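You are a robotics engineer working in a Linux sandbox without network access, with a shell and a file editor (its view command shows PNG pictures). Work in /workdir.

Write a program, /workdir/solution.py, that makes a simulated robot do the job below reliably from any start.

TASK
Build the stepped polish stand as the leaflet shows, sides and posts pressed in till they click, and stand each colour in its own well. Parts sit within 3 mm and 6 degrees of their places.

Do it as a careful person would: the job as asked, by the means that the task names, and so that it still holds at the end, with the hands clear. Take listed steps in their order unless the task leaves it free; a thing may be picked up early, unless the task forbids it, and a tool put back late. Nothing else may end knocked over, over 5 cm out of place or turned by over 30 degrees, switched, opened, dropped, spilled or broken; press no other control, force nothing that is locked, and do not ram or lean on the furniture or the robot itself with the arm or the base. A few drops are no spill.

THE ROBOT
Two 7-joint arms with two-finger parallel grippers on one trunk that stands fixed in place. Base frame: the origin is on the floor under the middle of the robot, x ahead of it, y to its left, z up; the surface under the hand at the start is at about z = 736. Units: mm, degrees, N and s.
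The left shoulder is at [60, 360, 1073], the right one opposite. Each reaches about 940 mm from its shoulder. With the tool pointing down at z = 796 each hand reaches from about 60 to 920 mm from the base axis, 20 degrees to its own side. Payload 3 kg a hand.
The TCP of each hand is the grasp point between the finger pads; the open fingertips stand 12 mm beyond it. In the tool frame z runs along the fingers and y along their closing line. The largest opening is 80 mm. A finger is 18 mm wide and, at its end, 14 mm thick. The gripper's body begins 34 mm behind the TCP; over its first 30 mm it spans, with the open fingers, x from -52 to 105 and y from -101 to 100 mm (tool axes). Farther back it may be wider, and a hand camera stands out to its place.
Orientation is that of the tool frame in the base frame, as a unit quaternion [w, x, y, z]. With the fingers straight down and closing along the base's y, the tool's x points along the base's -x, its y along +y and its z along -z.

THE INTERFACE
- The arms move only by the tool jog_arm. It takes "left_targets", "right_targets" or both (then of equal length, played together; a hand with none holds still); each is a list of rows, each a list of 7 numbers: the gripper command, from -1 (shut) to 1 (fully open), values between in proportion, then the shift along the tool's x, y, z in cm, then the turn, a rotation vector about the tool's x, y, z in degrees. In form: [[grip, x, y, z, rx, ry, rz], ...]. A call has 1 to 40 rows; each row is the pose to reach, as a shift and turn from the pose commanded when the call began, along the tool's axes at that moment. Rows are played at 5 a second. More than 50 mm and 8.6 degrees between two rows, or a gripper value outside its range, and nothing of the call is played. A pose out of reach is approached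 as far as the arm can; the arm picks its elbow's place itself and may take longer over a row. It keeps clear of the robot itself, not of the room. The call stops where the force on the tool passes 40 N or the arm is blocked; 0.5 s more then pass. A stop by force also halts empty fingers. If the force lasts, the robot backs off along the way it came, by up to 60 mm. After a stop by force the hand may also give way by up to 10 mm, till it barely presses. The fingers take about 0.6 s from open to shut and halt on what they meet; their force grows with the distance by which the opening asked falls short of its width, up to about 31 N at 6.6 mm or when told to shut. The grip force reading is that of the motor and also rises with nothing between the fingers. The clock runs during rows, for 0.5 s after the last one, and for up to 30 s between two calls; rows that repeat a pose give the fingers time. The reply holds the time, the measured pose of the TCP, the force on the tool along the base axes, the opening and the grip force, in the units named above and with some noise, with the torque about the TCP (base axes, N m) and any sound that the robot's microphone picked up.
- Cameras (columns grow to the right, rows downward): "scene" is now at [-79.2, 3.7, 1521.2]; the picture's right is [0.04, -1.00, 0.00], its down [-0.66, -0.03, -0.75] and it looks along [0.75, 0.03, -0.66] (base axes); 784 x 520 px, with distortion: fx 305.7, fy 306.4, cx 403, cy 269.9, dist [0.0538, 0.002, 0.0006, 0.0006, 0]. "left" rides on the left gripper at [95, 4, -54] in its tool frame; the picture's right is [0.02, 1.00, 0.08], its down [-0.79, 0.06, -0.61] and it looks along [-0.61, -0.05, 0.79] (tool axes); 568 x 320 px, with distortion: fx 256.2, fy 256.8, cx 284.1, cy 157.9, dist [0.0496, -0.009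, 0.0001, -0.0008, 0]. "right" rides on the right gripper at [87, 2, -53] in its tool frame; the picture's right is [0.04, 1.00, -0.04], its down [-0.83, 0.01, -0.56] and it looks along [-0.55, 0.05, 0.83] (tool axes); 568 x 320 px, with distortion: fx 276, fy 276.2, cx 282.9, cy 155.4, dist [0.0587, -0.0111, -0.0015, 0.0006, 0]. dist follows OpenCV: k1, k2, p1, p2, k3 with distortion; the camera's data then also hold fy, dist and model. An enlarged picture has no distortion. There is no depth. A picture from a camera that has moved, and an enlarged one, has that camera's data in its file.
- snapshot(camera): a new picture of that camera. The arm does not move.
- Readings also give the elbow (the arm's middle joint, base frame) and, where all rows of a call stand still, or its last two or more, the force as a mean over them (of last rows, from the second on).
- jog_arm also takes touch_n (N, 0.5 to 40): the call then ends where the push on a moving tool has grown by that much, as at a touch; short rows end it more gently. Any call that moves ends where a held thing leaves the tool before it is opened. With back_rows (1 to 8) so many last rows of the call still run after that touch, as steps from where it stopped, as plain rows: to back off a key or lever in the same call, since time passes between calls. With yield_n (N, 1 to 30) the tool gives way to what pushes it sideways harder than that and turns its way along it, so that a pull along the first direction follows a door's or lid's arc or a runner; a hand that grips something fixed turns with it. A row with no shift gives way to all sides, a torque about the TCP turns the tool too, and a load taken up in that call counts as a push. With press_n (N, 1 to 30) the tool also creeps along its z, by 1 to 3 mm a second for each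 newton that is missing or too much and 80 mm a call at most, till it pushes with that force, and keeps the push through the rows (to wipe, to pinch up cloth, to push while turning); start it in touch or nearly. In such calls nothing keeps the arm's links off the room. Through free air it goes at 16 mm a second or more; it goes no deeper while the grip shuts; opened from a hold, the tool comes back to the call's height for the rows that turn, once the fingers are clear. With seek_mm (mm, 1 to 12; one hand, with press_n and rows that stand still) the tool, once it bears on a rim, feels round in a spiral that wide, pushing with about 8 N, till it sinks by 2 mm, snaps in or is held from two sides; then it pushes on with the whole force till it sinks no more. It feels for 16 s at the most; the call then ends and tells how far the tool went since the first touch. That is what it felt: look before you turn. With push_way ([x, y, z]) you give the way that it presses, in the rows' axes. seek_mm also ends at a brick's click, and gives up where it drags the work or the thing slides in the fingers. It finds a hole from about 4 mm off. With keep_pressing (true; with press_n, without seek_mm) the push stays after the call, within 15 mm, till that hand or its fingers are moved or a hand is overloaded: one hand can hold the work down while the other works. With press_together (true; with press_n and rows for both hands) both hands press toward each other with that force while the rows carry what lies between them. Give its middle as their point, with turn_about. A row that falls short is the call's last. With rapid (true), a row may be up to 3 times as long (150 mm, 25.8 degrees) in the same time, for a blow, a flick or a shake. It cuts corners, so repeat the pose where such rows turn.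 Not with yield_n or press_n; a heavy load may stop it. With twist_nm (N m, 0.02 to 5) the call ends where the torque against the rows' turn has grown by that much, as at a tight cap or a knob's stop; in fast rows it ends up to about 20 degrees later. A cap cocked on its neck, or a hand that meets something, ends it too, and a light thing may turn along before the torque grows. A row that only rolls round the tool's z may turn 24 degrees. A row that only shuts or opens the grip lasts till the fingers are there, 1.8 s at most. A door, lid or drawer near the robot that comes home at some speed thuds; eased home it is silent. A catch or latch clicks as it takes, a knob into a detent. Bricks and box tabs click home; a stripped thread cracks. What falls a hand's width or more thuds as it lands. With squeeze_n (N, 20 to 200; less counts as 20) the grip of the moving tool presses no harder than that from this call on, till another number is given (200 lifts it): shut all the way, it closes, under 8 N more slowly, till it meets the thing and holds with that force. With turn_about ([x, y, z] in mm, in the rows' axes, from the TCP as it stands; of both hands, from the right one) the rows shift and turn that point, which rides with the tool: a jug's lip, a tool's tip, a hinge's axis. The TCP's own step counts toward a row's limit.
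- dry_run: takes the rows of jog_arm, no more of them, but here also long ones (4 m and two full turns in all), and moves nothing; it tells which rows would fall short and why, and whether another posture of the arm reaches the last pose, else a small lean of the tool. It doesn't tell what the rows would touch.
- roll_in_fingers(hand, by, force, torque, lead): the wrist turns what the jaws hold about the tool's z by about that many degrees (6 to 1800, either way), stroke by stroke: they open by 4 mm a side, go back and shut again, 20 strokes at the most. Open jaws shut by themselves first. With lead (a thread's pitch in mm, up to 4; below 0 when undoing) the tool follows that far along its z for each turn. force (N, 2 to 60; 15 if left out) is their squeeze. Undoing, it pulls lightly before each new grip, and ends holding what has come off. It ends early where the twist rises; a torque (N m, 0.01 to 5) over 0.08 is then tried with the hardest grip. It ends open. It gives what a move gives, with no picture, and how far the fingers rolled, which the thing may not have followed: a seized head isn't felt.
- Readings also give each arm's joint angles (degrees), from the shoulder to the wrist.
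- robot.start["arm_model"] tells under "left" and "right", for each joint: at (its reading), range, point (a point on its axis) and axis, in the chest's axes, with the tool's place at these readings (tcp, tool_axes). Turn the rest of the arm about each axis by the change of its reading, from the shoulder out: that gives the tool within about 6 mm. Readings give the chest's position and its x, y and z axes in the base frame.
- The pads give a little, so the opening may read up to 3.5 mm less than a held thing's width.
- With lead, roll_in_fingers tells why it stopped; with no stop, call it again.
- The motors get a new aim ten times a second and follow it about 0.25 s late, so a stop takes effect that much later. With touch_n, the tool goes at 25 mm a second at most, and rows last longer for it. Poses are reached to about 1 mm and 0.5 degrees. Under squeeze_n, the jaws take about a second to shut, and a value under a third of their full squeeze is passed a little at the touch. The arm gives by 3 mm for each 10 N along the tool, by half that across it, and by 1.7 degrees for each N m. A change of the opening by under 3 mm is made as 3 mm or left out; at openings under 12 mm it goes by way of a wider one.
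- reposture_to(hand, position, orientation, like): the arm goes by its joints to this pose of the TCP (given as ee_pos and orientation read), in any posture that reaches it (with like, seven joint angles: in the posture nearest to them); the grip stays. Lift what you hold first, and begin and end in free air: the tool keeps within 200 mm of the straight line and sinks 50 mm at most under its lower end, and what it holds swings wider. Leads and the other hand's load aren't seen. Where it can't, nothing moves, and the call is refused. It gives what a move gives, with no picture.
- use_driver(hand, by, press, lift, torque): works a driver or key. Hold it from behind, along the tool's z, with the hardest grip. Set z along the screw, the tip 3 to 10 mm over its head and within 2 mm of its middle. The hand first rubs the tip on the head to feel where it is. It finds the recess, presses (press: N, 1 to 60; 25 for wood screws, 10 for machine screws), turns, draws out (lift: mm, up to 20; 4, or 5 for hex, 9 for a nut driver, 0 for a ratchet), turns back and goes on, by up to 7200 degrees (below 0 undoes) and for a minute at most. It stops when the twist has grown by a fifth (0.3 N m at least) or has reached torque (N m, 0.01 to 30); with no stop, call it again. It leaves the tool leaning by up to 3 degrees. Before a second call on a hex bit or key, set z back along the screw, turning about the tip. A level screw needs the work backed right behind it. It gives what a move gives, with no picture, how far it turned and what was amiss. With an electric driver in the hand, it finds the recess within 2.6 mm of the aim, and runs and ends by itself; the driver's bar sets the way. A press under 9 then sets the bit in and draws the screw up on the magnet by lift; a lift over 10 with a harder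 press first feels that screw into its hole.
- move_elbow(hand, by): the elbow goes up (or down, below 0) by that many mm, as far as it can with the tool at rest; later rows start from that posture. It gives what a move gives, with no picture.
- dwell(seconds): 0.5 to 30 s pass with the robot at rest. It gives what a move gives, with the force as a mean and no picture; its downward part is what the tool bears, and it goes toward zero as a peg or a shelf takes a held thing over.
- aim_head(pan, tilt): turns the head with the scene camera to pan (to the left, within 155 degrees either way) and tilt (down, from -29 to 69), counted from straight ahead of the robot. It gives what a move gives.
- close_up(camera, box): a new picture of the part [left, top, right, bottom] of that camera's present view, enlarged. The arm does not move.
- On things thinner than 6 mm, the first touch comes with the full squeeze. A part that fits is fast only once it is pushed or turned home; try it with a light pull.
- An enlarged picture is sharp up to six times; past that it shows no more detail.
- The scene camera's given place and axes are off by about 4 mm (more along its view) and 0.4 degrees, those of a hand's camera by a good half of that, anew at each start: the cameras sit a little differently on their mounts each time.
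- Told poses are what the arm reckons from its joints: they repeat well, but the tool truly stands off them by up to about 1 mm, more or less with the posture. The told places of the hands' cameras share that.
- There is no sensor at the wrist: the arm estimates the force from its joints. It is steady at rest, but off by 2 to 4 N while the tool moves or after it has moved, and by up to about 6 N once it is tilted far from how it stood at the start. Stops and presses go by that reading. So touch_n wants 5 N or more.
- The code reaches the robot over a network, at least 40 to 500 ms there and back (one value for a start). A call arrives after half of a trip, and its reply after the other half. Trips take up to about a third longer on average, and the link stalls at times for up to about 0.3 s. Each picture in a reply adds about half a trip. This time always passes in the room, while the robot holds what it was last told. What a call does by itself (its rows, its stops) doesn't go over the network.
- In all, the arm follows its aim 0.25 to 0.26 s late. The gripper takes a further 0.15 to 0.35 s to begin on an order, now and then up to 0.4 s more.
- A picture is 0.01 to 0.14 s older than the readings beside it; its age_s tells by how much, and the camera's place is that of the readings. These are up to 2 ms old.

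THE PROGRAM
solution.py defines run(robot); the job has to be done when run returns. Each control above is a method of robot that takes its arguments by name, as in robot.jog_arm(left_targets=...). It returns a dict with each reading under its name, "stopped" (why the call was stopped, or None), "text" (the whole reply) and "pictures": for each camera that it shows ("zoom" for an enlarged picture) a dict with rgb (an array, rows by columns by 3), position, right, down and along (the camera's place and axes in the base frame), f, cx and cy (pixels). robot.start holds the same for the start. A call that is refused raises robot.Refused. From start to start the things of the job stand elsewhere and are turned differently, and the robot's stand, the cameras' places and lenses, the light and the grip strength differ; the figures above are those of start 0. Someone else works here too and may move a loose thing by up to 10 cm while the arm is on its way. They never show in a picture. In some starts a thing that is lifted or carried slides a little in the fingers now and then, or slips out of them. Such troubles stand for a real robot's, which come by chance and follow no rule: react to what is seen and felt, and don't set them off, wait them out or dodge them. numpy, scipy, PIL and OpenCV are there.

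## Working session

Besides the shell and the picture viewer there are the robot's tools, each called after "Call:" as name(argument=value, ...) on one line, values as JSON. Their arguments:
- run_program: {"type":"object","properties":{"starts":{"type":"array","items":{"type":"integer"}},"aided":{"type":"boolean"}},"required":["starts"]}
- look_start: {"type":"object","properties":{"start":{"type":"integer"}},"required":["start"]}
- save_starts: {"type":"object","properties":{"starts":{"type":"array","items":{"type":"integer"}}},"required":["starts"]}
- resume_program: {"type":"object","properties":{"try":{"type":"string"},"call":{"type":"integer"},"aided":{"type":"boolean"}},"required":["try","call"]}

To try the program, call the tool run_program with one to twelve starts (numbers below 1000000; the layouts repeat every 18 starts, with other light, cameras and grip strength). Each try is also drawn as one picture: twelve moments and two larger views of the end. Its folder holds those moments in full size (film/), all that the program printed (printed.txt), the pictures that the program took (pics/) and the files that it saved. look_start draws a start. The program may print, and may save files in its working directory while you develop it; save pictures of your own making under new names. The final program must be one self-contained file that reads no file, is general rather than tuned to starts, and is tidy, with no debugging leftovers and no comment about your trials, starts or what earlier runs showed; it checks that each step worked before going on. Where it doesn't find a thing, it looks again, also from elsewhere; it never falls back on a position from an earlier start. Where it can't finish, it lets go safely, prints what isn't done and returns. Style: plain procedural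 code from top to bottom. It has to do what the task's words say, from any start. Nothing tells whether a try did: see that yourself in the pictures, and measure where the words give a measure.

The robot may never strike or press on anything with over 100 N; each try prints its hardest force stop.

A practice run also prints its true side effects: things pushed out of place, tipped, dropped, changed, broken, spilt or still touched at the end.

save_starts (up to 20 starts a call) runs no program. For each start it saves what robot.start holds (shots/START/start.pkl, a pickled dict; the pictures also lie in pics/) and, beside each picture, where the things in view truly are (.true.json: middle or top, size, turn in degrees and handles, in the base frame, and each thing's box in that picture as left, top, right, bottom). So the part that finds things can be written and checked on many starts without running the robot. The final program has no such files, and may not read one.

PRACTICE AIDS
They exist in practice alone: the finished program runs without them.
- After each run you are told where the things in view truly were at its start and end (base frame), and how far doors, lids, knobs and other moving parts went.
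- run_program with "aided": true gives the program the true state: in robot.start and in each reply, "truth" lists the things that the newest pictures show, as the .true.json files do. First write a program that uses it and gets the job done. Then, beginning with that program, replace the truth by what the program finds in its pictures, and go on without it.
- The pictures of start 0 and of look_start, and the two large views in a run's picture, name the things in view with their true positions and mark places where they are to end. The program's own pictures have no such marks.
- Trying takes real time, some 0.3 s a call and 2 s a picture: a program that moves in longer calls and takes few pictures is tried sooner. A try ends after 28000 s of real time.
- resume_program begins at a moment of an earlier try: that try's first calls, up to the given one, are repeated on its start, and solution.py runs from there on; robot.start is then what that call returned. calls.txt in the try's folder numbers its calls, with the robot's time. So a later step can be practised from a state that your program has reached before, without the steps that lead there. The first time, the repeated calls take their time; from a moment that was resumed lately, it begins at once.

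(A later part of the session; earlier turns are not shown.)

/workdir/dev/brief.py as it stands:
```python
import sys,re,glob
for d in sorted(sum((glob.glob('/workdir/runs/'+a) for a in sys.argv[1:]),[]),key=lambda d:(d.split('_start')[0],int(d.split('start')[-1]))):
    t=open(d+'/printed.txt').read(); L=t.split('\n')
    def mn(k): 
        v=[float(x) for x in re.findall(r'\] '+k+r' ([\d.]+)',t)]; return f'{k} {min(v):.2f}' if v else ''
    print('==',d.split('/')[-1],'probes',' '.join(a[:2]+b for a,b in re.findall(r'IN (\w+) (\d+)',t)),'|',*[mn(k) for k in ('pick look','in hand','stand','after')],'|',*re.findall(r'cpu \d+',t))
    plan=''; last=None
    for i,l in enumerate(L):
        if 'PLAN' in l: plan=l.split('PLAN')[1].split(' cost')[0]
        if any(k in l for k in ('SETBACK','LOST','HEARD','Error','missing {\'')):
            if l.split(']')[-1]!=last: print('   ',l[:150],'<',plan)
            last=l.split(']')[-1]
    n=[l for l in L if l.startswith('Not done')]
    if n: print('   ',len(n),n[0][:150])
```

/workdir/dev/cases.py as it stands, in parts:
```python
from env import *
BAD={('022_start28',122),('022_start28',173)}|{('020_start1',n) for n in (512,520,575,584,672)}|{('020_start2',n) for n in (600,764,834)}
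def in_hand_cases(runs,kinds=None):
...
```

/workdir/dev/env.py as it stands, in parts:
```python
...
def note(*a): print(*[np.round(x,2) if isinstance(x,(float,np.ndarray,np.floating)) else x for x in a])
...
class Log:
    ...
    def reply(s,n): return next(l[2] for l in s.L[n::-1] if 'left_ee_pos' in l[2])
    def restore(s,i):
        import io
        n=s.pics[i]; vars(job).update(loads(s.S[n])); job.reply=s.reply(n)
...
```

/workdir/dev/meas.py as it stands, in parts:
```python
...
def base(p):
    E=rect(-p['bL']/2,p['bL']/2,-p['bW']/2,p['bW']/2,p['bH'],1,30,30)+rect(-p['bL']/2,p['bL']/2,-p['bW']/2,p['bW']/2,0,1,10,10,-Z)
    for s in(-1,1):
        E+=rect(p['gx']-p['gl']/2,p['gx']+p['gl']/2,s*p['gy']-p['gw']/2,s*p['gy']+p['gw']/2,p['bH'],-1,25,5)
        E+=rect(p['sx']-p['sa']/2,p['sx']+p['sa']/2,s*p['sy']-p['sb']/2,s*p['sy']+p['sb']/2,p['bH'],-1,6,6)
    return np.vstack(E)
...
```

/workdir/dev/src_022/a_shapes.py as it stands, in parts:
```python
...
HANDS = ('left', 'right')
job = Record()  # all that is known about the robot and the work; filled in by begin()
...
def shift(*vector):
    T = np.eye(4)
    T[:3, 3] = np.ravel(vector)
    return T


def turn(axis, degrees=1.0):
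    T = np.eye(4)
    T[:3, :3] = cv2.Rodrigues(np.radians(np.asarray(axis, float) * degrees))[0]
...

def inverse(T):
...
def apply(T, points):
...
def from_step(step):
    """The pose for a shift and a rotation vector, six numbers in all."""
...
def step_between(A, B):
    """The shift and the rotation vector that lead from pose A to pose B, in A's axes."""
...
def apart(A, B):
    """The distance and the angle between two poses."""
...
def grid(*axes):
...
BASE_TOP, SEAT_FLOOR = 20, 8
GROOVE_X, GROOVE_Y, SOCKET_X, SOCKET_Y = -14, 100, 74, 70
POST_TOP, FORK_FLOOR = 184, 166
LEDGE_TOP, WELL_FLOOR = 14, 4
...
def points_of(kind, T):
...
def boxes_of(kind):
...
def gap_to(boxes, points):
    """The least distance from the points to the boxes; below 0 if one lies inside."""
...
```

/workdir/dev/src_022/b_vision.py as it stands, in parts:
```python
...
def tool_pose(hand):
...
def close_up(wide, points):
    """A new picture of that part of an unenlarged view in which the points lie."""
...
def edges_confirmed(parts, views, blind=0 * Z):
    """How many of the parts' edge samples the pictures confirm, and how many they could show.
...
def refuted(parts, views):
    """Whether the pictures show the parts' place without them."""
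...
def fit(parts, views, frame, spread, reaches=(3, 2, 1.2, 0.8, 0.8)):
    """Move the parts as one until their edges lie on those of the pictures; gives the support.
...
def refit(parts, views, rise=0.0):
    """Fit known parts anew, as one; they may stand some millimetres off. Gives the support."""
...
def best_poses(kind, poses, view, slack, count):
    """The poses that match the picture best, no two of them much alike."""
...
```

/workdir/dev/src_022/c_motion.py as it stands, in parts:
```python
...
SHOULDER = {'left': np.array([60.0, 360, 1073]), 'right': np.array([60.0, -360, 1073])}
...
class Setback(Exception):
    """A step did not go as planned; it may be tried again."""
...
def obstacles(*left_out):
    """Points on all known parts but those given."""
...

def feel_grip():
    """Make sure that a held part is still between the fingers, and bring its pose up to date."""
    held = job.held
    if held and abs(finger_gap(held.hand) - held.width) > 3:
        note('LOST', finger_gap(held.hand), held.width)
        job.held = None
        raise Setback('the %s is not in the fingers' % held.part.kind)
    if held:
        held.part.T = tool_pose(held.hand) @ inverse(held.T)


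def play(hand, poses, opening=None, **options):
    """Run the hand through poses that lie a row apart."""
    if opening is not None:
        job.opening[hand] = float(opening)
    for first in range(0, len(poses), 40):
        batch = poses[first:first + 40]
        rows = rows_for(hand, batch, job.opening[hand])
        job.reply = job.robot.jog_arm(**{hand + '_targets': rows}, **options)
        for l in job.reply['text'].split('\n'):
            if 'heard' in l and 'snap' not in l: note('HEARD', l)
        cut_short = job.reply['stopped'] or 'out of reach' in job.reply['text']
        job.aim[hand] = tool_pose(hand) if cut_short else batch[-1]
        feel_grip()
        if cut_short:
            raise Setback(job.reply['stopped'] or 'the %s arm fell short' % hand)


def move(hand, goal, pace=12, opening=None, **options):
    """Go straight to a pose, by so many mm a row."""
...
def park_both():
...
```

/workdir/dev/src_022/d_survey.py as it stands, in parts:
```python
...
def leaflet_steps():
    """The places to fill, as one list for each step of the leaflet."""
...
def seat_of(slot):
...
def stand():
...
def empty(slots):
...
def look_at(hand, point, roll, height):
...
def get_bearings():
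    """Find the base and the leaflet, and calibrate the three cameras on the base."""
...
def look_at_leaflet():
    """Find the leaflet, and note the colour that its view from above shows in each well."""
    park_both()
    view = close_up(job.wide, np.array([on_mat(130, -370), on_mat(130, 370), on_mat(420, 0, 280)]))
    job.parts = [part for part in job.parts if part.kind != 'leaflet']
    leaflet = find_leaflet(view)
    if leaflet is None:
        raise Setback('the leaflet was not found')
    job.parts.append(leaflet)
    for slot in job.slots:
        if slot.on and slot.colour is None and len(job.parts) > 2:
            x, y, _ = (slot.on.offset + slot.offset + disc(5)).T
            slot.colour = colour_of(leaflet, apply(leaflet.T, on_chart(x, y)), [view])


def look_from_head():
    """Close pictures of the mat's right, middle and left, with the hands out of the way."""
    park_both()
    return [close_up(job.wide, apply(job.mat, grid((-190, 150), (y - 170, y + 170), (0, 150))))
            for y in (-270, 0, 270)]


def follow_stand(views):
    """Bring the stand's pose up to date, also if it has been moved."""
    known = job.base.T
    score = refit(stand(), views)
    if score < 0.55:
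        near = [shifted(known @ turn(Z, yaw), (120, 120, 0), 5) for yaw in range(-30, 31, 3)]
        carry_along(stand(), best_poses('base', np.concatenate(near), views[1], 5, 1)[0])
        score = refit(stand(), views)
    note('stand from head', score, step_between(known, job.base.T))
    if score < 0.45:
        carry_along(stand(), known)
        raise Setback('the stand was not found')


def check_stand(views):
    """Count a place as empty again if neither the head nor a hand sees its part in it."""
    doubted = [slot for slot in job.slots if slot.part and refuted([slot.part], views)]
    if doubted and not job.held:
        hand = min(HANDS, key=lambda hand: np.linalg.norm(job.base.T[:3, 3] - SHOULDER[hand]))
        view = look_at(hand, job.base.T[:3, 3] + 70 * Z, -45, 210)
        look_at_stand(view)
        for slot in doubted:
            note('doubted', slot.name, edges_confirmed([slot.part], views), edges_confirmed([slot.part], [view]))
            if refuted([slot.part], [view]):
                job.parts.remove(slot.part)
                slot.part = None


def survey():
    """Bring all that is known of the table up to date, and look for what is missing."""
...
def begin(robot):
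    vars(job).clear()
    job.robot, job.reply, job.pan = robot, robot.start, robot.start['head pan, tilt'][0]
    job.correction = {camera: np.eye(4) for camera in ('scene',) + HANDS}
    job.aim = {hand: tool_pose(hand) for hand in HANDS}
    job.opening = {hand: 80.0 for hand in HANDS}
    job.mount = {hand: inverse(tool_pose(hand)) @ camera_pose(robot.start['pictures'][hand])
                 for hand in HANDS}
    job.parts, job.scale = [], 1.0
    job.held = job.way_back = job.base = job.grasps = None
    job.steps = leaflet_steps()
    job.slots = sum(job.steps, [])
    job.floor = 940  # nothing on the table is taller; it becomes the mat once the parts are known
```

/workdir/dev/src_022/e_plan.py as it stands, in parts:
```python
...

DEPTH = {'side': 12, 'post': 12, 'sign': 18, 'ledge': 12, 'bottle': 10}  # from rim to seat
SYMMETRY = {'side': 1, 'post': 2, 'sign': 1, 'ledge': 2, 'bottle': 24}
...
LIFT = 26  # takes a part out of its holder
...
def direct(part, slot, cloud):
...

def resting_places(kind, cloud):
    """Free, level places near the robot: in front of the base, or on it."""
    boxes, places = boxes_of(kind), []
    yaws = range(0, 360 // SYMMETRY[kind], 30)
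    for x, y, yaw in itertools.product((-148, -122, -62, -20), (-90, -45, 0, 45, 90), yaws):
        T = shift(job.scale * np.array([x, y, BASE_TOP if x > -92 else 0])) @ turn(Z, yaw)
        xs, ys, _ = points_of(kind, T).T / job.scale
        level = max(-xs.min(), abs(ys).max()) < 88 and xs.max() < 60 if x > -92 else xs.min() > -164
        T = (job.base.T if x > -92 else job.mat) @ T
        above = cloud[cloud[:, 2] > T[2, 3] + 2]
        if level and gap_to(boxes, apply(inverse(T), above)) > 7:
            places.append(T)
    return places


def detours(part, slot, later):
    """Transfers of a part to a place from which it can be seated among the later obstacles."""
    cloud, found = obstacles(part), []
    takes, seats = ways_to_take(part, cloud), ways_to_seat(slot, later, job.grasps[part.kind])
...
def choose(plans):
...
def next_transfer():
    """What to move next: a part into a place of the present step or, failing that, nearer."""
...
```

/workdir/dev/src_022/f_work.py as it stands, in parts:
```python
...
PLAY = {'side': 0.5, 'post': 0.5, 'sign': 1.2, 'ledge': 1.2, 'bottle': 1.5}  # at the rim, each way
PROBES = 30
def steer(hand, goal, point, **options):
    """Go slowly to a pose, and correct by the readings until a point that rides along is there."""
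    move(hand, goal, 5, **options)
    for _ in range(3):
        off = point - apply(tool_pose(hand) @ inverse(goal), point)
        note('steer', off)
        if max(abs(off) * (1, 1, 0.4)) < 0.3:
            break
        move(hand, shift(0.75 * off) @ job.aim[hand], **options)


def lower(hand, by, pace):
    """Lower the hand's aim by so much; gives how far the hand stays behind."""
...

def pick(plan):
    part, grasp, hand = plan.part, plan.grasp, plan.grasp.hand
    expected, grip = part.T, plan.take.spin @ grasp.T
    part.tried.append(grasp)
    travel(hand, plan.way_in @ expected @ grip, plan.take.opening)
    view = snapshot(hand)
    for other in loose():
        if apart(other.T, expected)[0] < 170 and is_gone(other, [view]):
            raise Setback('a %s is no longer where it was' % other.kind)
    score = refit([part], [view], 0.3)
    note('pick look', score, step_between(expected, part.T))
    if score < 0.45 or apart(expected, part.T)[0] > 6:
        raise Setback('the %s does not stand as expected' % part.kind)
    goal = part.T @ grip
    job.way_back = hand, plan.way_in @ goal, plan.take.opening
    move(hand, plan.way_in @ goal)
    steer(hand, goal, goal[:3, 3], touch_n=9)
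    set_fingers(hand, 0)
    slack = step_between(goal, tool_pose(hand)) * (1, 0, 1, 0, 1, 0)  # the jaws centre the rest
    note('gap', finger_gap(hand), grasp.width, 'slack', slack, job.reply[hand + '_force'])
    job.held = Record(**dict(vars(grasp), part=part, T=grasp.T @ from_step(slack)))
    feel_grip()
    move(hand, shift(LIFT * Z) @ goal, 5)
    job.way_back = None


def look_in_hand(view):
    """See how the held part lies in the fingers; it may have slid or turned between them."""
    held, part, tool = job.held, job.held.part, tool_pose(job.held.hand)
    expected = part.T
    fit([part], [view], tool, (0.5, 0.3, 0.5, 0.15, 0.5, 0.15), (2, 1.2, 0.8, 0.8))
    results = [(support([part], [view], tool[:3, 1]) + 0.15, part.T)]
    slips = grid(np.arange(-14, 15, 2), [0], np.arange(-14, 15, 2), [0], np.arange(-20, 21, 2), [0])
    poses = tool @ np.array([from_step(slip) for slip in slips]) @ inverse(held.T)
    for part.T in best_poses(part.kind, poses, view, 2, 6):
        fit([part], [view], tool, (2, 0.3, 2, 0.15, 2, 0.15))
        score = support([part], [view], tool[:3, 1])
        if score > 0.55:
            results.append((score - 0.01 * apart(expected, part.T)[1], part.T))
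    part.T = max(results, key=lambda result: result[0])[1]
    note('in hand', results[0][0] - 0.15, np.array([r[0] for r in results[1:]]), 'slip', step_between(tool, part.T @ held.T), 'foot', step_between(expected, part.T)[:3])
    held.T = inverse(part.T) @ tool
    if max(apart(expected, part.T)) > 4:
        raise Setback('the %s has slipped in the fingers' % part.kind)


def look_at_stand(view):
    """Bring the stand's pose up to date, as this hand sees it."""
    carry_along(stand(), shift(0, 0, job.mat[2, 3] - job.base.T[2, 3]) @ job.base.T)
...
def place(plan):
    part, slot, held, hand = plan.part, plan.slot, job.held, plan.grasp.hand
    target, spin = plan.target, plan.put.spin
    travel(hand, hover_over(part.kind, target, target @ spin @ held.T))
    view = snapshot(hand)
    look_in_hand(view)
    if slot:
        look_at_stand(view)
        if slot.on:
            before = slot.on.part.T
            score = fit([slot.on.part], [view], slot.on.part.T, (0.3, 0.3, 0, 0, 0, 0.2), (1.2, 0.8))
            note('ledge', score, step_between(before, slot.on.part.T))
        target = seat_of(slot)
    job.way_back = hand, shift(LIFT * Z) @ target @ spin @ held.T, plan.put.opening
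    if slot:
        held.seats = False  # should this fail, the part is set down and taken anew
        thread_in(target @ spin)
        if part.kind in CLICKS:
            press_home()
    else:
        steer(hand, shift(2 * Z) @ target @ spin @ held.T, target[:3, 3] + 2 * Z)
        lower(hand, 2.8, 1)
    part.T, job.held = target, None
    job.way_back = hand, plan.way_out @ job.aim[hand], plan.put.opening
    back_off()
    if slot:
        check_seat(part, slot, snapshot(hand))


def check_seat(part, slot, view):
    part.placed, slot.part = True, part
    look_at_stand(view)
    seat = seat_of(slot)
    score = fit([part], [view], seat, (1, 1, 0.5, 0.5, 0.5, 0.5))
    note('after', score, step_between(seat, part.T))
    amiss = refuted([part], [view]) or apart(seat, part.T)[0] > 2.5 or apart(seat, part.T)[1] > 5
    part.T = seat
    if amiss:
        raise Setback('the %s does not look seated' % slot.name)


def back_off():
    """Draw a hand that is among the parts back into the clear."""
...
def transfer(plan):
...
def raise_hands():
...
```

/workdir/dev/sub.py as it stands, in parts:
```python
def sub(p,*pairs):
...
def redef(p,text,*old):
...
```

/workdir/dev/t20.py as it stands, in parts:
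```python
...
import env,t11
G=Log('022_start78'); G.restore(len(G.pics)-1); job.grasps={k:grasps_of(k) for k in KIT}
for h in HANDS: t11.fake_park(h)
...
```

```bash
cd /workdir/dev && for r in 019_start2 020_start1 020_start2 022_start28 022_start78; do grep -A2 "IN sign" ../runs/$r/printed.txt | grep lower | cut -c1-100; done
cat > /tmp/e1.py <<'E'
from sub import *
sub('a_shapes.py',('POST_TOP, FORK_FLOOR = 184, 166','POST_TOP, FORK_FLOOR = 184, 167.5'))
sub('e_plan.py',("'sign': 18,","'sign': 16.5,"))
redef('e_plan.py','''
def resting_places(kind, cloud):
    """Free, level places near the robot: on the base, or on the mat in front of the holders."""
    places = []
    for y, x, yaw in itertools.product((0, -45, 45, -90, 90, -160, 160, -240, 240),
                                       (-150, -130, -62, -20), range(0, 360 // SYMMETRY[kind], 30)):
        T = shift(x * job.scale, y * job.scale, 0) @ turn(Z, yaw)
        xs, ys, _ = points_of(kind, T).T / job.scale
        if max(-xs.min(), abs(ys).max()) < 88 and xs.max() < 60:
            T = job.base.T @ shift(BASE_TOP * job.scale * Z) @ T
        elif -164 < xs.min() and xs.max() < 20:
            T = job.mat @ T
        else:
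            continue
        if gap_to(boxes_of(kind), apply(inverse(T), cloud[cloud[:, 2] > T[2, 3] + 2])) > 7:
            places.append(T)
    return places
''')
redef('d_survey.py','''
def look_from_head():
    """Close pictures of the mat's middle, right and left, with the hands out of the way."""
    park_both()
    return [close_up(job.wide, apply(job.mat, grid((-185, 100), (y - 170, y + 170), (0, 225))))
            for y in (0, -270, 270)]
''')
sub('d_survey.py',("views[1], 5, 1)","views[0], 5, 1)"))
redef('d_survey.py','''
def is_seated(slot, view):
    """Fit a placed part to the picture, and tell whether that shows it in its seat."""
    part, seat = slot.part, seat_of(slot)
    if part.kind == 'sign':  # it can lie anywhere along its forks
        along = np.array([seat @ shift(0, y, 0) for y in range(-30, 31)])
        seat = best_poses('sign', along, view, 1.2, 1)[0]
    part.T = seat
    score = fit([part], [view], seat, (1, 1, 0.5, 0.5, 0.5, 0.5))
    distance, angle = apart(seat, part.T)
    if view.camera != 'scene' or distance > 1.2 or score < 0.5 or part.kind == 'sign': note('after', score, step_between(seat_of(slot), part.T), view.camera, slot.name)
    return distance < 2.5 and angle < 5 and not refuted([part], [view])


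def check_stand(view):
    """Count a part as loose again if neither the head nor a hand sees it in its seat."""
    doubted = [slot for slot in job.slots if slot.part and not is_seated(slot, view)]
    if doubted and not job.held:
        hand = min(HANDS, key=lambda hand: np.linalg.norm(job.base.T[:3, 3] - SHOULDER[hand]))
        view = look_at(hand, job.base.T[:3, 3] + 70 * Z, -45, 210)
        look_at_stand(view)
        for slot in [slot for slot in doubted if not is_seated(slot, view)]:
            note('UNSEATED', slot.name)
            slot.part.placed, slot.part = False, None
''')
sub('d_survey.py',("    check_stand(views)\n","    check_stand(views[0])\n"))
E
python3 /tmp/e1.py 2>&1 || (cp /tmp/e1.py e1.py && python3 e1.py && rm e1.py)
cat > t21.py <<'E'
from env import *
import env
for d in ('020_start2','022_start28','022_start78','020_start1'):
    G=Log(d); z=[i for i,n in enumerate(G.pics) if G.L[n][0]=='close_up']; i=z[-2]
    G.restore(i); v=G.view(i); print('==',d,G.pics[i],len(stand()))
    st=leaflet_steps(); job.slots[4].offset=st[2][0].offset
    print(refit(stand(),[v]))
    for s in job.slots:
        if s.part:
            ok=is_seated(s,v); print('  ',ok,s.name[:22],step_between(seat_of(s),s.part.T),np.round(edges_confirmed([s.part],[v])))
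E
python3 t21.py | cut -c1-130
```

```text
[281 458s] lower 13.56 lag 1.06 [-0.9, 1.1, 2.9] []
[418 723s] lower 13.93 lag 0.73 [-0.4, 0.0, 1.6] []
[258 413s] lower 13.56 lag 0.56 [-3.3, 2.5, 2.0] []
[224 510s] lower 14.28 lag 0.98 [0.8, 1.5, 2.8] []
[187 359s] lower 13.85 lag 1.05 [2.4, 1.5, 3.4] []
Traceback (most recent call last):
  File "/tmp/e1.py", line 1, in <module>
    from sub import *
ModuleNotFoundError: No module named 'sub'
== 020_start2 859 21
0.7803092351193746
   True left side [-0.17  0.23 -0.03  0.03 -0.06 -0.08] [49. 49.]
   True right side [-0.14 -0.18 -0.03 -0.07 -0.05  0.12] [49. 49.]
   True left post [ 0.    0.2   0.01 -0.02  0.02 -0.01] [28. 38.]
   True right post [-0.1  -0.04 -0.03 -0.04 -0.06  0.  ] [22. 27.]
after 0.9 [ 0.31 -1.67  0.15 -0.01 -0.06 -0.05] scene sign
   True sign [ 0.31 -1.67  0.15 -0.01 -0.06 -0.05] [66. 69.]
   True bottom ledge [-0.01  0.2  -0.01 -0.03 -0.02  0.  ] [109. 113.]
   True middle ledge [ 0.15 -0.29 -0.02 -0.04  0.04 -0.  ] [75. 80.]
   True top ledge [ 0.01 -0.52 -0.06  0.   -0.11 -0.02] [71. 81.]
   True bottle 1 of the top le [ 0.21  0.16  0.1  -0.08  0.06  0.  ] [51. 55.]
   True bottle 2 of the top le [ 0.39 -0.19  0.15  0.09  0.13 -0.  ] [50. 57.]
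   True bottle 3 of the top le [-0.16  0.17 -0.05 -0.05  0.01  0.  ] [51. 57.]
   True bottle 4 of the top le [0.36 0.13 0.14 0.04 0.13 0.  ] [48. 56.]
   True bottle 1 of the middle [-0.06 -0.37 -0.01  0.03  0.   -0.  ] [49. 55.]
   True bottle 2 of the middle [ 0.14  0.    0.06 -0.03  0.15 -0.  ] [49. 57.]
   True bottle 3 of the middle [-0.18 -0.08 -0.03  0.02 -0.01 -0.  ] [49. 57.]
   True bottle 4 of the middle [-0.21  0.47 -0.05 -0.17 -0.03 -0.  ] [49. 56.]
   True bottle 1 of the bottom [ 0.11 -0.34  0.02  0.23  0.1   0.  ] [47. 56.]
   True bottle 2 of the bottom [0.48 0.07 0.15 0.03 0.18 0.  ] [48. 56.]
   True bottle 3 of the bottom [ 0.45 -0.16  0.15  0.15  0.19  0.  ] [49. 56.]
   True bottle 4 of the bottom [ 0.38  0.35  0.13 -0.1   0.15  0.  ] [54. 56.]
== 022_start28 550 21
0.7809929245276281
   True left side [ 0.01 -0.22  0.02 -0.03 -0.08  0.18] [43. 45.]
   True right side [ 0.24 -0.44  0.12 -0.08  0.    0.21] [49. 50.]
   True left post [ 0.54  0.11  0.22  0.01  0.44 -0.01] [24. 27.]
   True right post [ 0.14 -0.08  0.05  0.1   0.13 -0.04] [30. 35.]
after 0.94 [ 0.64 -3.    0.24 -0.04 -0.01  0.03] scene sign
   True sign [ 0.64 -3.    0.24 -0.04 -0.01  0.03] [60. 60.]
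   True bottom ledge [-0.45  0.19 -0.14 -0.01 -0.08 -0.05] [110. 113.]
   True middle ledge [-0.05 -0.95 -0.09 -0.1   0.06  0.18] [75. 79.]
   True top ledge [ 0.54 -0.47  0.11 -0.04  0.09  0.08] [79. 82.]
   True bottle 1 of the top le [ 0.4   0.36  0.16 -0.16  0.1  -0.  ] [51. 56.]
   True bottle 2 of the top le [ 0.17  0.14  0.08 -0.01  0.02  0.  ] [49. 57.]
   True bottle 3 of the top le [ 0.25  0.37  0.09 -0.27  0.1  -0.  ] [51. 56.]
   True bottle 4 of the top le [0.41 0.18 0.16 0.02 0.12 0.  ] [50. 53.]
   True bottle 1 of the middle [ 0.21 -0.18  0.08 -0.03  0.09 -0.  ] [49. 57.]
   True bottle 2 of the middle [ 0.3  -0.42  0.12  0.13  0.1  -0.  ] [53. 57.]
   True bottle 3 of the middle [ 0.23  0.05  0.1  -0.04  0.12 -0.  ] [51. 55.]
   True bottle 4 of the middle [ 0.17  0.22  0.07 -0.04  0.1   0.  ] [52. 55.]
   True bottle 1 of the bottom [ 0.19  0.27  0.08 -0.09  0.07 -0.  ] [53. 56.]
   True bottle 2 of the bottom [ 0.21  0.21  0.08 -0.14  0.13 -0.  ] [48. 57.]
   True bottle 3 of the bottom [ 0.26 -0.09  0.1  -0.03  0.09 -0.  ] [46. 56.]
   True bottle 4 of the bottom [-0.18  0.42 -0.05 -0.22  0.02 -0.  ] [50. 56.]
== 022_start78 266 8
0.8690916368384086
   True left side [ 0.21  0.13  0.1   0.02 -0.09 -0.03] [88. 89.]
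   True right side [ 0.12  0.05  0.04  0.09 -0.   -0.11] [75. 80.]
   True left post [ 0.14 -0.03  0.07 -0.03  0.13  0.03] [79. 89.]
   True right post [ 0.08 -0.05  0.05 -0.04  0.1   0.01] [54. 60.]
after 0.87 [ 0.8   3.01  0.27  0.05 -0.05 -0.07] scene sign
   True sign [ 0.8   3.01  0.27  0.05 -0.05 -0.07] [59. 64.]
   True bottom ledge [-0.07 -0.48 -0.09  0.07  0.11 -0.16] [179. 185.]
   True middle ledge [ 0.18  0.32 -0.05 -0.04  0.14 -0.04] [175. 185.]
== 020_start1 934 20
0.7513207793807791
   True left side [ 0.17 -0.31  0.05  0.12 -0.01  0.13] [45. 49.]
   True right side [ 0.35 -0.51  0.12  0.01  0.07  0.2 ] [45. 45.]
   True left post [ 0.36 -0.07  0.13 -0.07  0.26  0.  ] [33. 37.]
   True right post [ 0.47 -0.16  0.18  0.01  0.37  0.01] [22. 27.]
after 0.92 [ 0.93  0.12  0.09 -0.13 -0.69  0.02] scene sign
   True sign [ 0.93  0.12  0.09 -0.13 -0.69  0.02] [110. 115.]
   True bottom ledge [-0.04  0.01 -0.05 -0.1  -0.04  0.11] [128. 130.]
   True middle ledge [ 0.08  0.09 -0.09 -0.12  0.01  0.04] [86. 90.]
   True top ledge [-0.15 -0.47 -0.05 -0.08  0.03  0.11] [79. 82.]
   True bottle 1 of the top le [-0.21 -0.02 -0.06  0.06 -0.05  0.  ] [42. 52.]
   True bottle 2 of the top le [-0.29 -0.02 -0.09 -0.04 -0.11 -0.  ] [46. 55.]
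   True bottle 3 of the top le [-0.28  0.4  -0.08 -0.18 -0.04 -0.  ] [52. 57.]
   True bottle 4 of the top le [ 0.04  0.3   0.03 -0.01  0.04  0.  ] [51. 57.]
   True bottle 1 of the middle [-0.07  0.05 -0.   -0.09  0.04 -0.  ] [48. 53.]
   True bottle 2 of the middle [ 0.3   0.28  0.12 -0.18  0.13 -0.  ] [51. 56.]
   True bottle 3 of the middle [ 0.16  0.07  0.07  0.01  0.08 -0.  ] [48. 57.]
   True bottle 4 of the middle [0.17 0.09 0.07 0.   0.11 0.  ] [48. 57.]
   True bottle 1 of the bottom [ 0.16  0.55  0.09 -0.2   0.08 -0.  ] [52. 55.]
   True bottle 2 of the bottom [ 0.04  0.47  0.05 -0.12  0.05  0.  ] [52. 56.]
   True bottle 3 of the bottom [ 0.3   0.61  0.1  -0.13  0.08  0.  ] [50. 56.]
```

```bash
cd /workdir/dev && cat > e1.py <<'E'
from sub import *
sub('f_work.py',("move(hand, shift(0.75 * off) @ job.aim[hand], **options)","move(hand, shift(np.maximum(0.75 * off, (-9, -9, -1))) @ job.aim[hand], **options)"),
 ("def pick(plan):","def take_hold(plan):"),
 ("""    feel_grip()
    move(hand, shift(LIFT * Z) @ goal, 5)
    job.way_back = None
""","""    feel_grip()
"""))
redef('f_work.py','''
def look_in_hand(view):
    """See how the held part lies in the fingers; it may have slid or turned between them."""
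    held, part, tool = job.held, job.held.part, tool_pose(job.held.hand)
    expected = part.T
    fit([part], [view], tool, (0.5, 0.3, 0.5, 0.15, 0.5, 0.15), (2, 1.2, 0.8, 0.8))
    hits, shown = edges_confirmed([part], [view], tool[:3, 1])
    results = [(hits - 0.4 * shown + 3, part.T)]
    note('in hand', hits / (shown + 0.1), shown)
    slips = grid(np.arange(-14, 15, 2), [0], np.arange(-14, 15, 2), [0], np.arange(-20, 21, 2), [0])
    poses = tool @ np.array([from_step(slip) for slip in slips]) @ inverse(held.T)
    for part.T in best_poses(part.kind, poses, view, 2, 6):
        fit([part], [view], tool, (2, 0.3, 2, 0.15, 2, 0.15))
        hits, shown = edges_confirmed([part], [view], tool[:3, 1])
        if hits > 0.55 * shown + 2:
            results.append((hits - (0.5 + 0.01 * apart(expected, part.T)[1]) * shown, part.T))
    part.T = max(results, key=lambda result: result[0])[1]
    note('   slip', np.array([r[0] for r in results]), step_between(tool, part.T @ held.T), 'foot', step_between(expected, part.T)[:3])
    held.T = inverse(part.T) @ tool
    if max(apart(expected, part.T)) > 4:
        raise Setback('the %s has slipped in the fingers' % part.kind)
''')
redef('f_work.py','''
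def settle(by):
    """Lower the held part by about so much, until it rests on something."""
    hand = job.held.hand
    lag = lower(hand, by + 2, 2)
    for _ in range(8):
        if lag > 1.5:
            lower(hand, 0.6 - lag, 3)
            return
        lag = max(lag, 0) + lower(hand, 2.5, 1)
    raise Setback('the %s finds nothing to rest on' % job.held.part.kind)


def thread_in(target):
    """Feel the held part past the rim of its place with light touches, and take it to the seat."""
    hand, part, seated = job.held.hand, job.held.part, target @ job.held.T
    rim = depth = DEPTH[part.kind] * job.scale
    move(hand, shift((rim + 6) * Z) @ seated, 6)
    for k in range(PROBES):
        above = turn(Z, 137.5 * k)[:3, 0] * 0.55 * PLAY[part.kind] * k ** 0.5 + (rim + 2) * Z
        steer(hand, shift(above) @ seated, target[:3, 3] + above)
        lag = lower(hand, 5.5, 1)
        note('probe', k, step_between(target, job.held.part.T))
        if lag < 1.5:
            note('IN', part.kind, k)
            settle(depth - 3.5)
            return
        rim = max(depth, part.T[2, 3] - target[2, 3])
        lower(hand, job.aim[hand][2, 3] - seated[2, 3] - rim - 2, 3)
    raise Setback('the %s does not go in' % part.kind)


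def press_home():
    """Press harder by stages, giving way sideways, until the part clicks; then ease off."""
    hand = job.held.hand
    seated, at_rest = job.aim[hand], np.array(job.reply[hand + '_force'])
    for by in (5, 4, 3, 3, 3, 3, 2, 2, 2):
        force = job.reply[hand + '_force'] - at_rest
        if job.clicked or force[2] > 31:
            break
        move(hand, shift(0.15 * force[0], 0.15 * force[1], -by) @ job.aim[hand], 2)
        note('press', job.reply[hand + '_force'] - at_rest, job.clicked)
    move(hand, seated, 4)
    if not job.clicked:
        raise Setback('the %s did not click' % job.held.part.kind)


def let_go(plan):
    hand = plan.grasp.hand
    job.held, job.way_back = None, (hand, plan.way_out @ job.aim[hand], plan.put.opening)
    back_off()
''')
sub('f_work.py',("""        lower(hand, 2.8, 1)
    part.T, job.held = target, None
    job.way_back = hand, plan.way_out @ job.aim[hand], plan.put.opening
    back_off()
""","""        settle(2)
    part.T = target
    let_go(plan)
"""),
("""        held.seats = False  # should this fail, the part is set down and taken anew
""","""        held.seats = False  # should this fail, the part is set down and taken anew
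        job.clicked = False
"""),
("""        pick(plan)
""","""        take_hold(plan)
        move(plan.grasp.hand, shift(LIFT * Z) @ job.aim[plan.grasp.hand], 5)
        job.way_back = None
"""))
redef('f_work.py','''
def check_seat(part, slot, view):
    part.placed, slot.part = True, part
    look_at_stand(view)
    seated = is_seated(slot, view)
    part.T = seat_of(slot)
    if not seated:
        raise Setback('the %s does not look seated' % slot.name)
''')
redef('f_work.py','''
def take_stock():
    """Survey the table, and slide the sign along in its forks until it is seen in the middle."""
    (slot,) = job.steps[2]
    for allowed in (1.2, 1.6, 2, 2.4):
        survey()
        off = step_between(slot.part.T, seat_of(slot))[1] if slot.part and not job.held else 0
        if abs(off) < allowed:
            return
        plan = choose(direct(slot.part, slot, obstacles(slot.part)))
        note('SLIDE', off, plan and plan.cost)
        if plan:
            take_hold(plan)
            goal = shift(off * job.base.T[:3, 1]) @ tool_pose(plan.grasp.hand)
            steer(plan.grasp.hand, goal, goal[:3, 3])
            let_go(plan)
    raise Setback('the sign is not in the middle')


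def build():
    """Take stock and go on from there, until a last look shows every part in its place."""
    raise_hands()
    if job.grasps is None:
        get_bearings()
        note('scale', job.scale * 100)
    take_stock()
    while empty(job.slots):
        if any(slot.on and slot.colour is None for slot in job.slots):
            look_at_leaflet()
        plan = next_transfer()
        transfer(plan)
        if plan.slot in job.steps[2] or not empty(job.slots):
            take_stock()
    park_both()
''')
sub('c_motion.py',("        cut_short = job.reply","        job.clicked |= 'snap' in job.reply['text']\n        cut_short = job.reply"))
sub('d_survey.py',("    job.parts, job.scale = [], 1.0\n","    job.parts, job.scale, job.clicked = [], 1.0, False\n"))
E
python3 e1.py && python3 build.py debug && python3 lint.py; python3 t20.py | tail -1 | cut -c1-600; grep -o "heard.*" ../runs/*/printed.txt | cut -d: -f2- | sort | uniq -c
```

```text
1714 lines
unused set()
0 [array([ 615.2 , -121.87,  740.08,  -12.95]), array([624.92, -79.61, 740.08, -12.95]), array([634.64, -37.34, 740.08, -12.95]), array([649.76,  28.4 , 740.08, -12.95]), array([667.04, 103.54, 740.08, -12.95]), array([730.91,  88.85, 740.08, -12.95]), array([730.91,  88.85, 740.08,  17.05]), array([730.91,  88.85, 740.08, 137.05]), array([770.35,  79.78, 740.08, -12.95])] 93
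     27 heard: snap']
```

```bash
cd /workdir/dev && (timeout 560 python3 t11.py 8 0 1 2 3 4 5 6 7 8 > /tmp/a.txt 2>&1 &  timeout 560 python3 t11.py 8 9 10 11 12 13 14 15 16 17 > /tmp/b.txt 2>&1; wait); cat /tmp/a.txt /tmp/b.txt | sed -E 's#/w[0-9]+/y-?[0-9]+/r[0-9,-]+##g'
```

```text
== 0 2 side:r2.4/t25 side>:r2.4/t25 side:r0.8/t5 post:r2.8/t40 post:r1.1/t25 sign:l2.8/t25 ledg:l1.5/t0 ledg:l2.1/t0 ledg:l5.7/t40  12s
== 1 -12 sign>:r9.8/t45 side:r1.7/t10 side:r2.5/t5 post:r0.7/t15 post:r0.5/t5 sign:r1.6/t30 ledg:l2.1/t0 ledg:l3.4/t15 ledg:l7.1/t20  14s
== 2 3 side:r3.4/t15 side:r4.5/t5 post:r4.8/t30 post:r2.0/t25 sign:l1.5/t15 ledg:l1.5/t0 ledg:l2.0/t0 ledg:l5.6/t40  10s
== 3 3 side>:r1.5/t5 side:l0.5/t10 side>:r2.6/t25 side:r1.2/t10 post:r4.1/t35 post:r1.1/t20 sign:l2.1/t25 ledg:l1.5/t0 ledg:l2.0/t0 ledg:l4.8/t20  18s
== 4 -8 sign>:l4.6/t10 side:r2.2/t10 side>:r1.7/t0 side:r0.8/t5 post:r0.8/t20 post:r0.5/t5 sign:r0.7/t15 ledg:l1.7/t0 ledg:l3.0/t10 ledg:l6.8/t40  17s
== 5 2 side:r4.4/t15 side:r5.6/t5 post:r4.5/t35 post:r1.1/t20 sign:l2.1/t20 ledg:l1.4/t0 ledg:l2.0/t0 ledg:l5.5/t20  9s
== 6 -13 sign>:r11.4/t45 side:r2.8/t10 side>:r1.7/t5 side:r0.7/t10 post:r0.8/t20 post:r0.5/t5 sign:r1.6/t30 ledg:l2.7/t35 ledg:l4.2/t20 ledg>:l9.5/t10 ledg:r5.8/t20  16s
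== 7 12 side:r4.6/t15 side>:l3.6/t30 side:l0.5/t10 post:r4.1/t30 post>:r1.5/t30 post:l0.4/t0 sign:l0.5/t5 ledg:l1.4/t0 ledg:l1.9/t0 ledg:l5.6/t40  16s
== 8 31 side:l2.9/t5 side:l2.0/t5 post:l1.1/t30 post:l2.9/t30 sign:l0.4/t0 ledg:l1.5/t0 ledg:l2.0/t0 ledg:l5.7/t40  10s
== 9 -7 sign>:l5.0/t10 side:r2.3/t15 side:r2.4/t10 post:r1.0/t20 post:r0.6/t10 sign:r1.2/t10 ledg:l1.7/t0 ledg:l2.9/t5 ledg:l6.4/t40  13s
== 10 13 side>:r2.7/t30 side:l0.5/t10 side>:l9.8/t45 side:l0.9/t10 post>:r1.5/t25 post:l0.5/t10 post>:r3.2/t40 post:l0.8/t20 sign:l1.0/t10 ledg:l1.4/t0 ledg:l2.0/t0 ledg:l5.4/t20  21s
== 11 14 side>:l2.1/t25 side:l0.5/t5 side>:l6.7/t45 side:l1.0/t5 post>:r1.5/t30 post:l0.5/t10 post>:r3.2/t45 post:l0.8/t20 sign:l0.9/t15 ledg:l1.4/t0 ledg:l1.9/t0 ledg:l5.4/t20  21s
== 12 -8 sign>:l4.0/t0 side:r1.9/t15 side:r3.2/t5 post:r1.6/t30 post:r0.6/t10 sign:r1.4/t10 ledg:l1.7/t0 ledg:l2.9/t10 ledg>:l9.6/t0 ledg:l7.0/t35  18s
== 13 -10 sign>:l4.7/t15 side:r2.4/t5 side>:r1.7/t0 side:r0.8/t5 post:r0.9/t15 post:r0.5/t5 sign:r0.8/t15 ledg:l1.9/t5 ledg:l3.3/t10 ledg:l7.2/t20  15s
== 14 14 side>:l1.9/t20 side:l0.5/t5 side>:l3.3/t40 side:l1.0/t5 post:r3.0/t35 post>:r1.8/t35 post:l0.4/t0 sign:l0.6/t15 ledg:l1.4/t0 ledg:l1.9/t0 ledg:l5.6/t40  21s
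== 15 5 side:r2.8/t15 side>:r2.5/t25 side:l0.5/t5 post:r1.4/t25 post>:r1.4/t20 post:l0.6/t15 sign:l2.0/t25 ledg:l1.5/t0 ledg:l2.0/t0 ledg:l5.4/t20  16s
== 16 -2 sign>:l8.1/t5 side:r2.5/t20 side:r3.4/t10 post:r3.9/t35 post:r1.1/t15 sign:l4.7/t30 ledg:l1.5/t0 ledg:l2.4/t0 ledg:l5.0/t20  10s
== 17 10 side:r3.6/t15 side>:r2.9/t30 side:l0.5/t10 post:r2.2/t25 post>:r1.1/t20 post:l0.4/t5 sign:l0.6/t10 ledg:l1.5/t5 ledg:l1.9/t0 ledg:l5.4/t20  16s
```

Call:
run_program(starts=[25,30], aided=true)

```text
start 25: the program ran to its end; ended at 1273 s after 656 calls; force stops 0; side effects: none; picture: runs/023_start25/film.png
truly, at the start (base frame, mm): header sign middle [745.0, 444.0, 775.0], turned 102.0 degrees; bottle ledge middle [534.0, 386.0, 756.0], turned 107.0 degrees; purple tester bottle middle [678.0, 16.0, 786.0], turned -62.0 degrees; beige tester bottle middle [760.0, -124.0, 786.0], turned 55.0 degrees; pink tester bottle middle [763.0, -188.0, 786.0], turned -13.0 degrees; red tester bottle middle [620.0, -122.0, 786.0], turned -148.0 degrees; bottle ledge middle [600.0, 425.0, 756.0], turned -75.0 degrees; black tester bottle middle [724.0, 4.0, 786.0], turned 105.0 degrees; orange tester bottle middle [673.0, -72.0, 786.0], turned -101.0 degrees; blue tester bottle middle [702.0, -113.0, 786.0], turned 172.0 degrees; green tester bottle middle [628.0, -57.0, 786.0], turned 178.0 degrees; bottle ledge middle [681.0, 404.0, 756.0], turned 107.0 degrees; white tester bottle middle [603.0, -14.0, 786.0], turned -102.0 degrees; yellow tester bottle middle [685.0, -181.0, 786.0], turned -2.0 degrees; brown tester bottle middle [650.0, -221.0, 786.0], turned 12.0 degrees; teal tester bottle middle [716.0, -40.0, 786.0], turned 163.0 degrees
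truly, at the end (base frame, mm): header sign middle [781.0, 186.0, 944.0], turned 102.0 degrees; bottle ledge middle [743.0, 178.0, 847.0], turned -78.0 degrees; purple tester bottle middle [643.0, 218.0, 823.0], turned -64.0 degrees; beige tester bottle middle [651.0, 179.0, 823.0], turned 25.0 degrees; pink tester bottle middle [659.0, 139.0, 823.0], turned 30.0 degrees; red tester bottle middle [669.0, 99.0, 823.0], turned -175.0 degrees; bottle ledge middle [655.0, 158.0, 789.0], turned -78.0 degrees; black tester bottle middle [687.0, 227.0, 852.0], turned 102.0 degrees; orange tester bottle middle [696.0, 188.0, 852.0], turned -27.0 degrees; blue tester bottle middle [704.0, 149.0, 852.0], turned 111.0 degrees; green tester bottle middle [712.0, 110.0, 852.0], turned -123.0 degrees; bottle ledge middle [699.0, 168.0, 818.0], turned 102.0 degrees; white tester bottle middle [731.0, 238.0, 880.0], turned 4.0 degrees; yellow tester bottle middle [739.0, 199.0, 880.0], turned 28.0 degrees; brown tester bottle middle [747.0, 159.0, 880.0], turned -62.0 degrees; teal tester bottle middle [755.0, 119.0, 880.0], turned -156.0 degrees

start 30: the program ran to its end; ended at 468 s after 200 calls; force stops 0; side effects: none; picture: runs/023_start30/film.png
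truly, at the start (base frame, mm): header sign middle [833.0, 169.0, 779.0], turned 77.0 degrees; bottle ledge middle [645.0, 208.0, 761.0], turned 75.0 degrees; purple tester bottle middle [617.0, -416.0, 790.0], turned 49.0 degrees; beige tester bottle middle [658.0, -427.0, 790.0], turned 2.0 degrees; pink tester bottle middle [657.0, -363.0, 790.0], turned -139.0 degrees; red tester bottle middle [591.0, -215.0, 790.0], turned 15.0 degrees; bottle ledge middle [726.0, 178.0, 761.0], turned 77.0 degrees; black tester bottle middle [651.0, -207.0, 790.0], turned -112.0 degrees; orange tester bottle middle [573.0, -339.0, 790.0], turned -162.0 degrees; blue tester bottle middle [582.0, -271.0, 790.0], turned 11.0 degrees; green tester bottle middle [705.0, -236.0, 790.0], turned 55.0 degrees; bottle ledge middle [798.0, 186.0, 761.0], turned 75.0 degrees; white tester bottle middle [636.0, -286.0, 790.0], turned 146.0 degrees; yellow tester bottle middle [541.0, -395.0, 790.0], turned 95.0 degrees; brown tester bottle middle [630.0, -330.0, 790.0], turned 53.0 degrees; teal tester bottle middle [677.0, -280.0, 790.0], turned -57.0 degrees
truly, at the end (base frame, mm): header sign middle [601.0, -14.0, 779.0], turned 82.0 degrees; bottle ledge middle [645.0, 208.0, 761.0], turned 75.0 degrees; purple tester bottle middle [617.0, -416.0, 790.0], turned 49.0 degrees; beige tester bottle middle [658.0, -427.0, 790.0], turned 2.0 degrees; pink tester bottle middle [657.0, -363.0, 790.0], turned -139.0 degrees; red tester bottle middle [591.0, -215.0, 790.0], turned 15.0 degrees; bottle ledge middle [726.0, 178.0, 761.0], turned 77.0 degrees; black tester bottle middle [651.0, -207.0, 790.0], turned -112.0 degrees; orange tester bottle middle [573.0, -339.0, 790.0],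 turned -162.0 degrees; blue tester bottle middle [583.0, -271.0, 790.0], turned 11.0 degrees; green tester bottle middle [705.0, -236.0, 790.0], turned 55.0 degrees; bottle ledge middle [798.0, 186.0, 761.0], turned 75.0 degrees; white tester bottle middle [637.0, -286.0, 790.0], turned 146.0 degrees; yellow tester bottle middle [541.0, -395.0, 790.0], turned 95.0 degrees; brown tester bottle middle [630.0, -330.0, 790.0], turned 53.0 degrees; teal tester bottle middle [678.0, -280.0, 790.0], turned -57.0 degrees
```

```bash
cd /workdir/dev; python3 brief.py '023*'; grep -v -E "steer|lower" ../runs/023_start30/printed.txt | cut -c1-190 | head -90
```

```text
== 023_start25 probes si0 si8 si0 po0 po0 si0 le3 le0 le0 bo0 bo1 bo0 bo0 bo0 bo0 bo0 bo0 bo1 bo0 bo0 bo0 | pick look 0.63 in hand 0.35 stand 0.52 after 0.38 | cpu 144
    [132 290s] SETBACK the side did not click <  left side left
    [141 312s] SETBACK the side has slipped in the fingers <  stage side left
    [321 644s] SETBACK the bottom ledge does not look seated <  bottom ledge left
    [436 864s] SETBACK the bottle does not stand as expected <  bottle 4 of the top ledge left
    [586 1154s] SETBACK the right arm fell short <  bottle 2 of the bottom ledge right
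== 023_start30 probes si0 si0 po0 | pick look 0.25 in hand 0.77 stand 0.83 after 0.83 | cpu 95
    [96 245s] LOST 0.0 15.05 <  left post right
    [96 245s] SETBACK the post is not in the fingers <  left post right
    [103 259s] SETBACK the post does not stand as expected <  left post right
    [111 275s] SETBACK a post is no longer where it was <  left post right
    [119 290s] SETBACK the post does not stand as expected <  left post right
    [193 449s] SETBACK no way was found to fetch the right post <  right post right
    17 Not done: the right post
[14 44s] scale 94.05
[18 51s] stand from head 0.99 [-0.22 -0.11  0.    0.    0.    0.  ]
[23 65s] missing {}
[26 100s] PLAN stage sign left cost 3.92 at [ 0.    0.   43.26] tilt -0.0 w 4.7
[28 107s] pick look 0.92 [-0.13 -0.    0.    0.    0.    0.18]
[34 117s] gap 4.6 4.7 slack [-0.09  0.   -0.19 -0.   -0.16 -0.  ] [1.7, -0.1, 2.2]
[37 124s] in hand 0.94 1.69
[37 124s]    slip [4.01] [-0.   -0.24 -0.03 -0.01 -0.01 -0.02] foot [-0.23 -0.01  0.03]
[45 142s] PLAN left side right cost 1.92 at [ 0.   0.  48.9] tilt 15.0 w 8.46
[47 146s] pick look 0.84 [-0.15 -0.55 -0.21  0.    0.    0.14]
[50 152s] gap 8.4 8.46 slack [-0.12  0.    0.22 -0.    0.15  0.  ] [-0.7, 1.6, 2.3]
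[54 165s] in hand 0.99 16.15
[54 165s]    slip [12.69  3.21  4.01  2.31] [ 0.16  0.15 -0.19  0.   -0.04  0.05] foot [ 0.08 -0.13  0.23]
[54 165s] stand 0.96 [-0.29  0.02 -0.12  0.    0.    0.  ]
[58 172s] probe 0 [-0.11 -0.24  8.22  0.05 -0.01 -0.12]
[58 172s] IN side 0
[61 177s] press [-3.3 -2.7  8.1] False
[62 178s] press [-5.1 -2.3 10.8] True
[66 184s] stand 0.94 [-0.18 -0.11 -0.13  0.    0.   -0.05]
[66 184s] after 0.9 [-0.34 -0.03 -0.18 -0.04  0.01 -0.22] right left side
[67 184s] PLAN right side right cost 3.22 at [ 0.   0.  48.9] tilt -5.0 w 8.46
[69 190s] pick look 0.87 [ 0.79 -0.35 -0.07  0.    0.    0.16]
[72 196s] gap 7.8 8.46 slack [-0.1  -0.    0.24 -0.    0.12  0.  ] [-0.1, 1.6, 0.1]
[75 204s] in hand 0.95 24.58
[75 204s]    slip [16.53 11.68  5.4  10.86 11.57 11.65] [-0.18  0.46 -0.33 -0.03  0.17  0.16] foot [0.01 0.5  0.35]
[75 204s] stand 0.95 [ 0.39  0.48 -0.    0.    0.   -0.01]
[78 210s] probe 0 [-0.08 -0.03  7.71  0.05 -0.   -0.04]
[78 210s] IN side 0
[81 214s] press [-2.6  0.3  8.5] False
[82 216s] press [-4.3 -0.5 15.7] False
[83 217s] press [-3.6 -1.2 20.1] False
[84 218s] press [-3.5 -2.5 22.5] True
[88 224s] stand 0.95 [ 0.23  0.22 -0.01  0.    0.   -0.14]
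[88 224s] after 0.94 [-0.33 -0.01  0.06 -0.03 -0.17  0.  ] right right side
[89 224s] PLAN left post right cost 1.52 at [  0.     0.   148.59] tilt 30.0 w 15.05
[91 231s] pick look 0.73 [ 0.79 -0.04  0.01  0.    0.    0.65]
[94 238s] gap 15.1 15.05 slack [ 0.05  0.   -0.38 -0.   -0.13  0.  ] [-0.3, -0.2, -1.4]
[96 245s] LOST 0.0 15.05
[96 245s] SETBACK the post is not in the fingers
[100 251s] stand from head 0.92 [-0.68 -0.21  0.    0.    0.   -0.08]
[101 251s] PLAN left post right cost 1.06 at [  0.     0.   148.59] tilt 25.0 w 15.05
[103 259s] pick look 0.41 [-7.78 -0.89  0.02 -0.    0.01  4.23]
[103 259s] SETBACK the post does not stand as expected
[108 267s] stand from head 0.93 [-0.02 -0.03  0.    0.    0.    0.01]
[109 267s] PLAN left post right cost 1.18 at [  0.     0.   148.59] tilt 20.0 w 15.05
[111 275s]    weak post [ 727.07 -428.64  780.07] 0.33
[111 275s] SETBACK a post is no longer where it was
[116 282s] stand from head 0.92 [-0.    0.01  0.    0.    0.    0.01]
[117 282s] PLAN left post right cost 1.2 at [  0.     0.   148.59] tilt 35.0 w 15.05
[119 290s] pick look 0.36 [-7.52  1.31  0.01 -0.    0.    1.  ]
[119 290s] SETBACK the post does not stand as expected
[124 298s] stand from head 0.92 [ 0.   -0.01  0.    0.    0.    0.  ]
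[124 298s]    weak post [ 725.58 -436.12  780.08] 0.27
[129 313s] missing {}
[130 313s] PLAN left post right cost 1.18 at [  0.     0.   148.59] tilt 25.0 w 15.05
[132 321s] pick look 0.81 [-2.22  0.55  0.02  0.    0.    0.25]
[138 332s] gap 15.1 15.05 slack [-0.67  0.   -0.36  0.    0.07 -0.  ] [1.1, 0.3, -0.3]
[141 339s] in hand 0.77 27.15
[141 339s]    slip [12.99  8.25 11.65  5.66] [ 0.14  0.09 -0.01 -0.02 -0.1  -0.01] foot [0.13 0.14 0.06]
[141 339s] stand 0.94 [-0.24  0.46 -0.41  0.    0.   -0.22]
[147 349s] probe 0 [ 0.08  0.27  8.16  0.1  -0.16  0.11]
[147 349s] IN post 0
[150 353s] press [-0.8 -0.7  6.9] False
[151 355s] press [-1.8 -1.4 11.6] False
[152 356s] press [-6.5 -3.4 13.8] True
[156 362s] stand 0.83 [-0.24  0.41 -0.24  0.    0.   -0.2 ]
[156 362s] after 0.83 [-0.06  0.05  0.08  0.07 -0.15 -0.  ] right left post
[157 362s] PLAN right post right cost 2.02 at [  0.     0.   148.59] tilt 35.0 w 15.05
[159 367s] pick look 0.27 [0.81 0.05 0.   0.   0.   3.42]
[159 367s] SETBACK the post does not stand as expected
[164 376s] stand from head 0.89 [ 0.07 -0.28  0.    0.    0.    0.01]
[165 376s] PLAN right post right cost 1.95 at [  0.     0.   148.59] tilt 30.0 w 15.05
[167 386s] pick look 0.29 [-0.06 -0.   -0.    0.    0.    3.24]
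[167 386s] SETBACK the post does not stand as expected
[172 395s] stand from head 0.9 [-0.02  0.    0.    0.    0.   -0.01]
[173 395s] PLAN right post right cost 2.33 at [  0.     0.   148.59] tilt 40.0 w 15.05
[175 406s] pick look 0.55 [-8.27  6.02  0.    0.    0.   -1.9 ]
[175 406s] SETBACK the post does not stand as expected
[180 414s] stand from head 0.9 [0.03 0.01 0.   0.   0.   0.  ]
[181 414s] PLAN right post right cost 3.14 at [  0.     0.   148.59] tilt 25.0 w 15.05
[183 425s] pick look 0.25 [-7.19  7.21  0.01  0.    0.    3.83]
[183 425s] SETBACK the post does not stand as expected
[188 433s] stand from head 0.9 [-0.01  0.    0.    0.    0.   -0.01]
[188 433s]    weak post [ 922.46 -196.89  753.85] 0.33
[193 449s] missing {}
[193 449s] SETBACK no way was found to fetch the right post
[197 460s] stand from head 0.91 [ 0.02 -0.02  0.    0.    0.   -0.02]
[197 460s] SETBACK no way was found to fetch the right post
[200 460s] stand from head 0.91 [0.02 0.01 0.   0.   0.   0.  ]
[200 460s] SETBACK no way was found to fetch the right post
```

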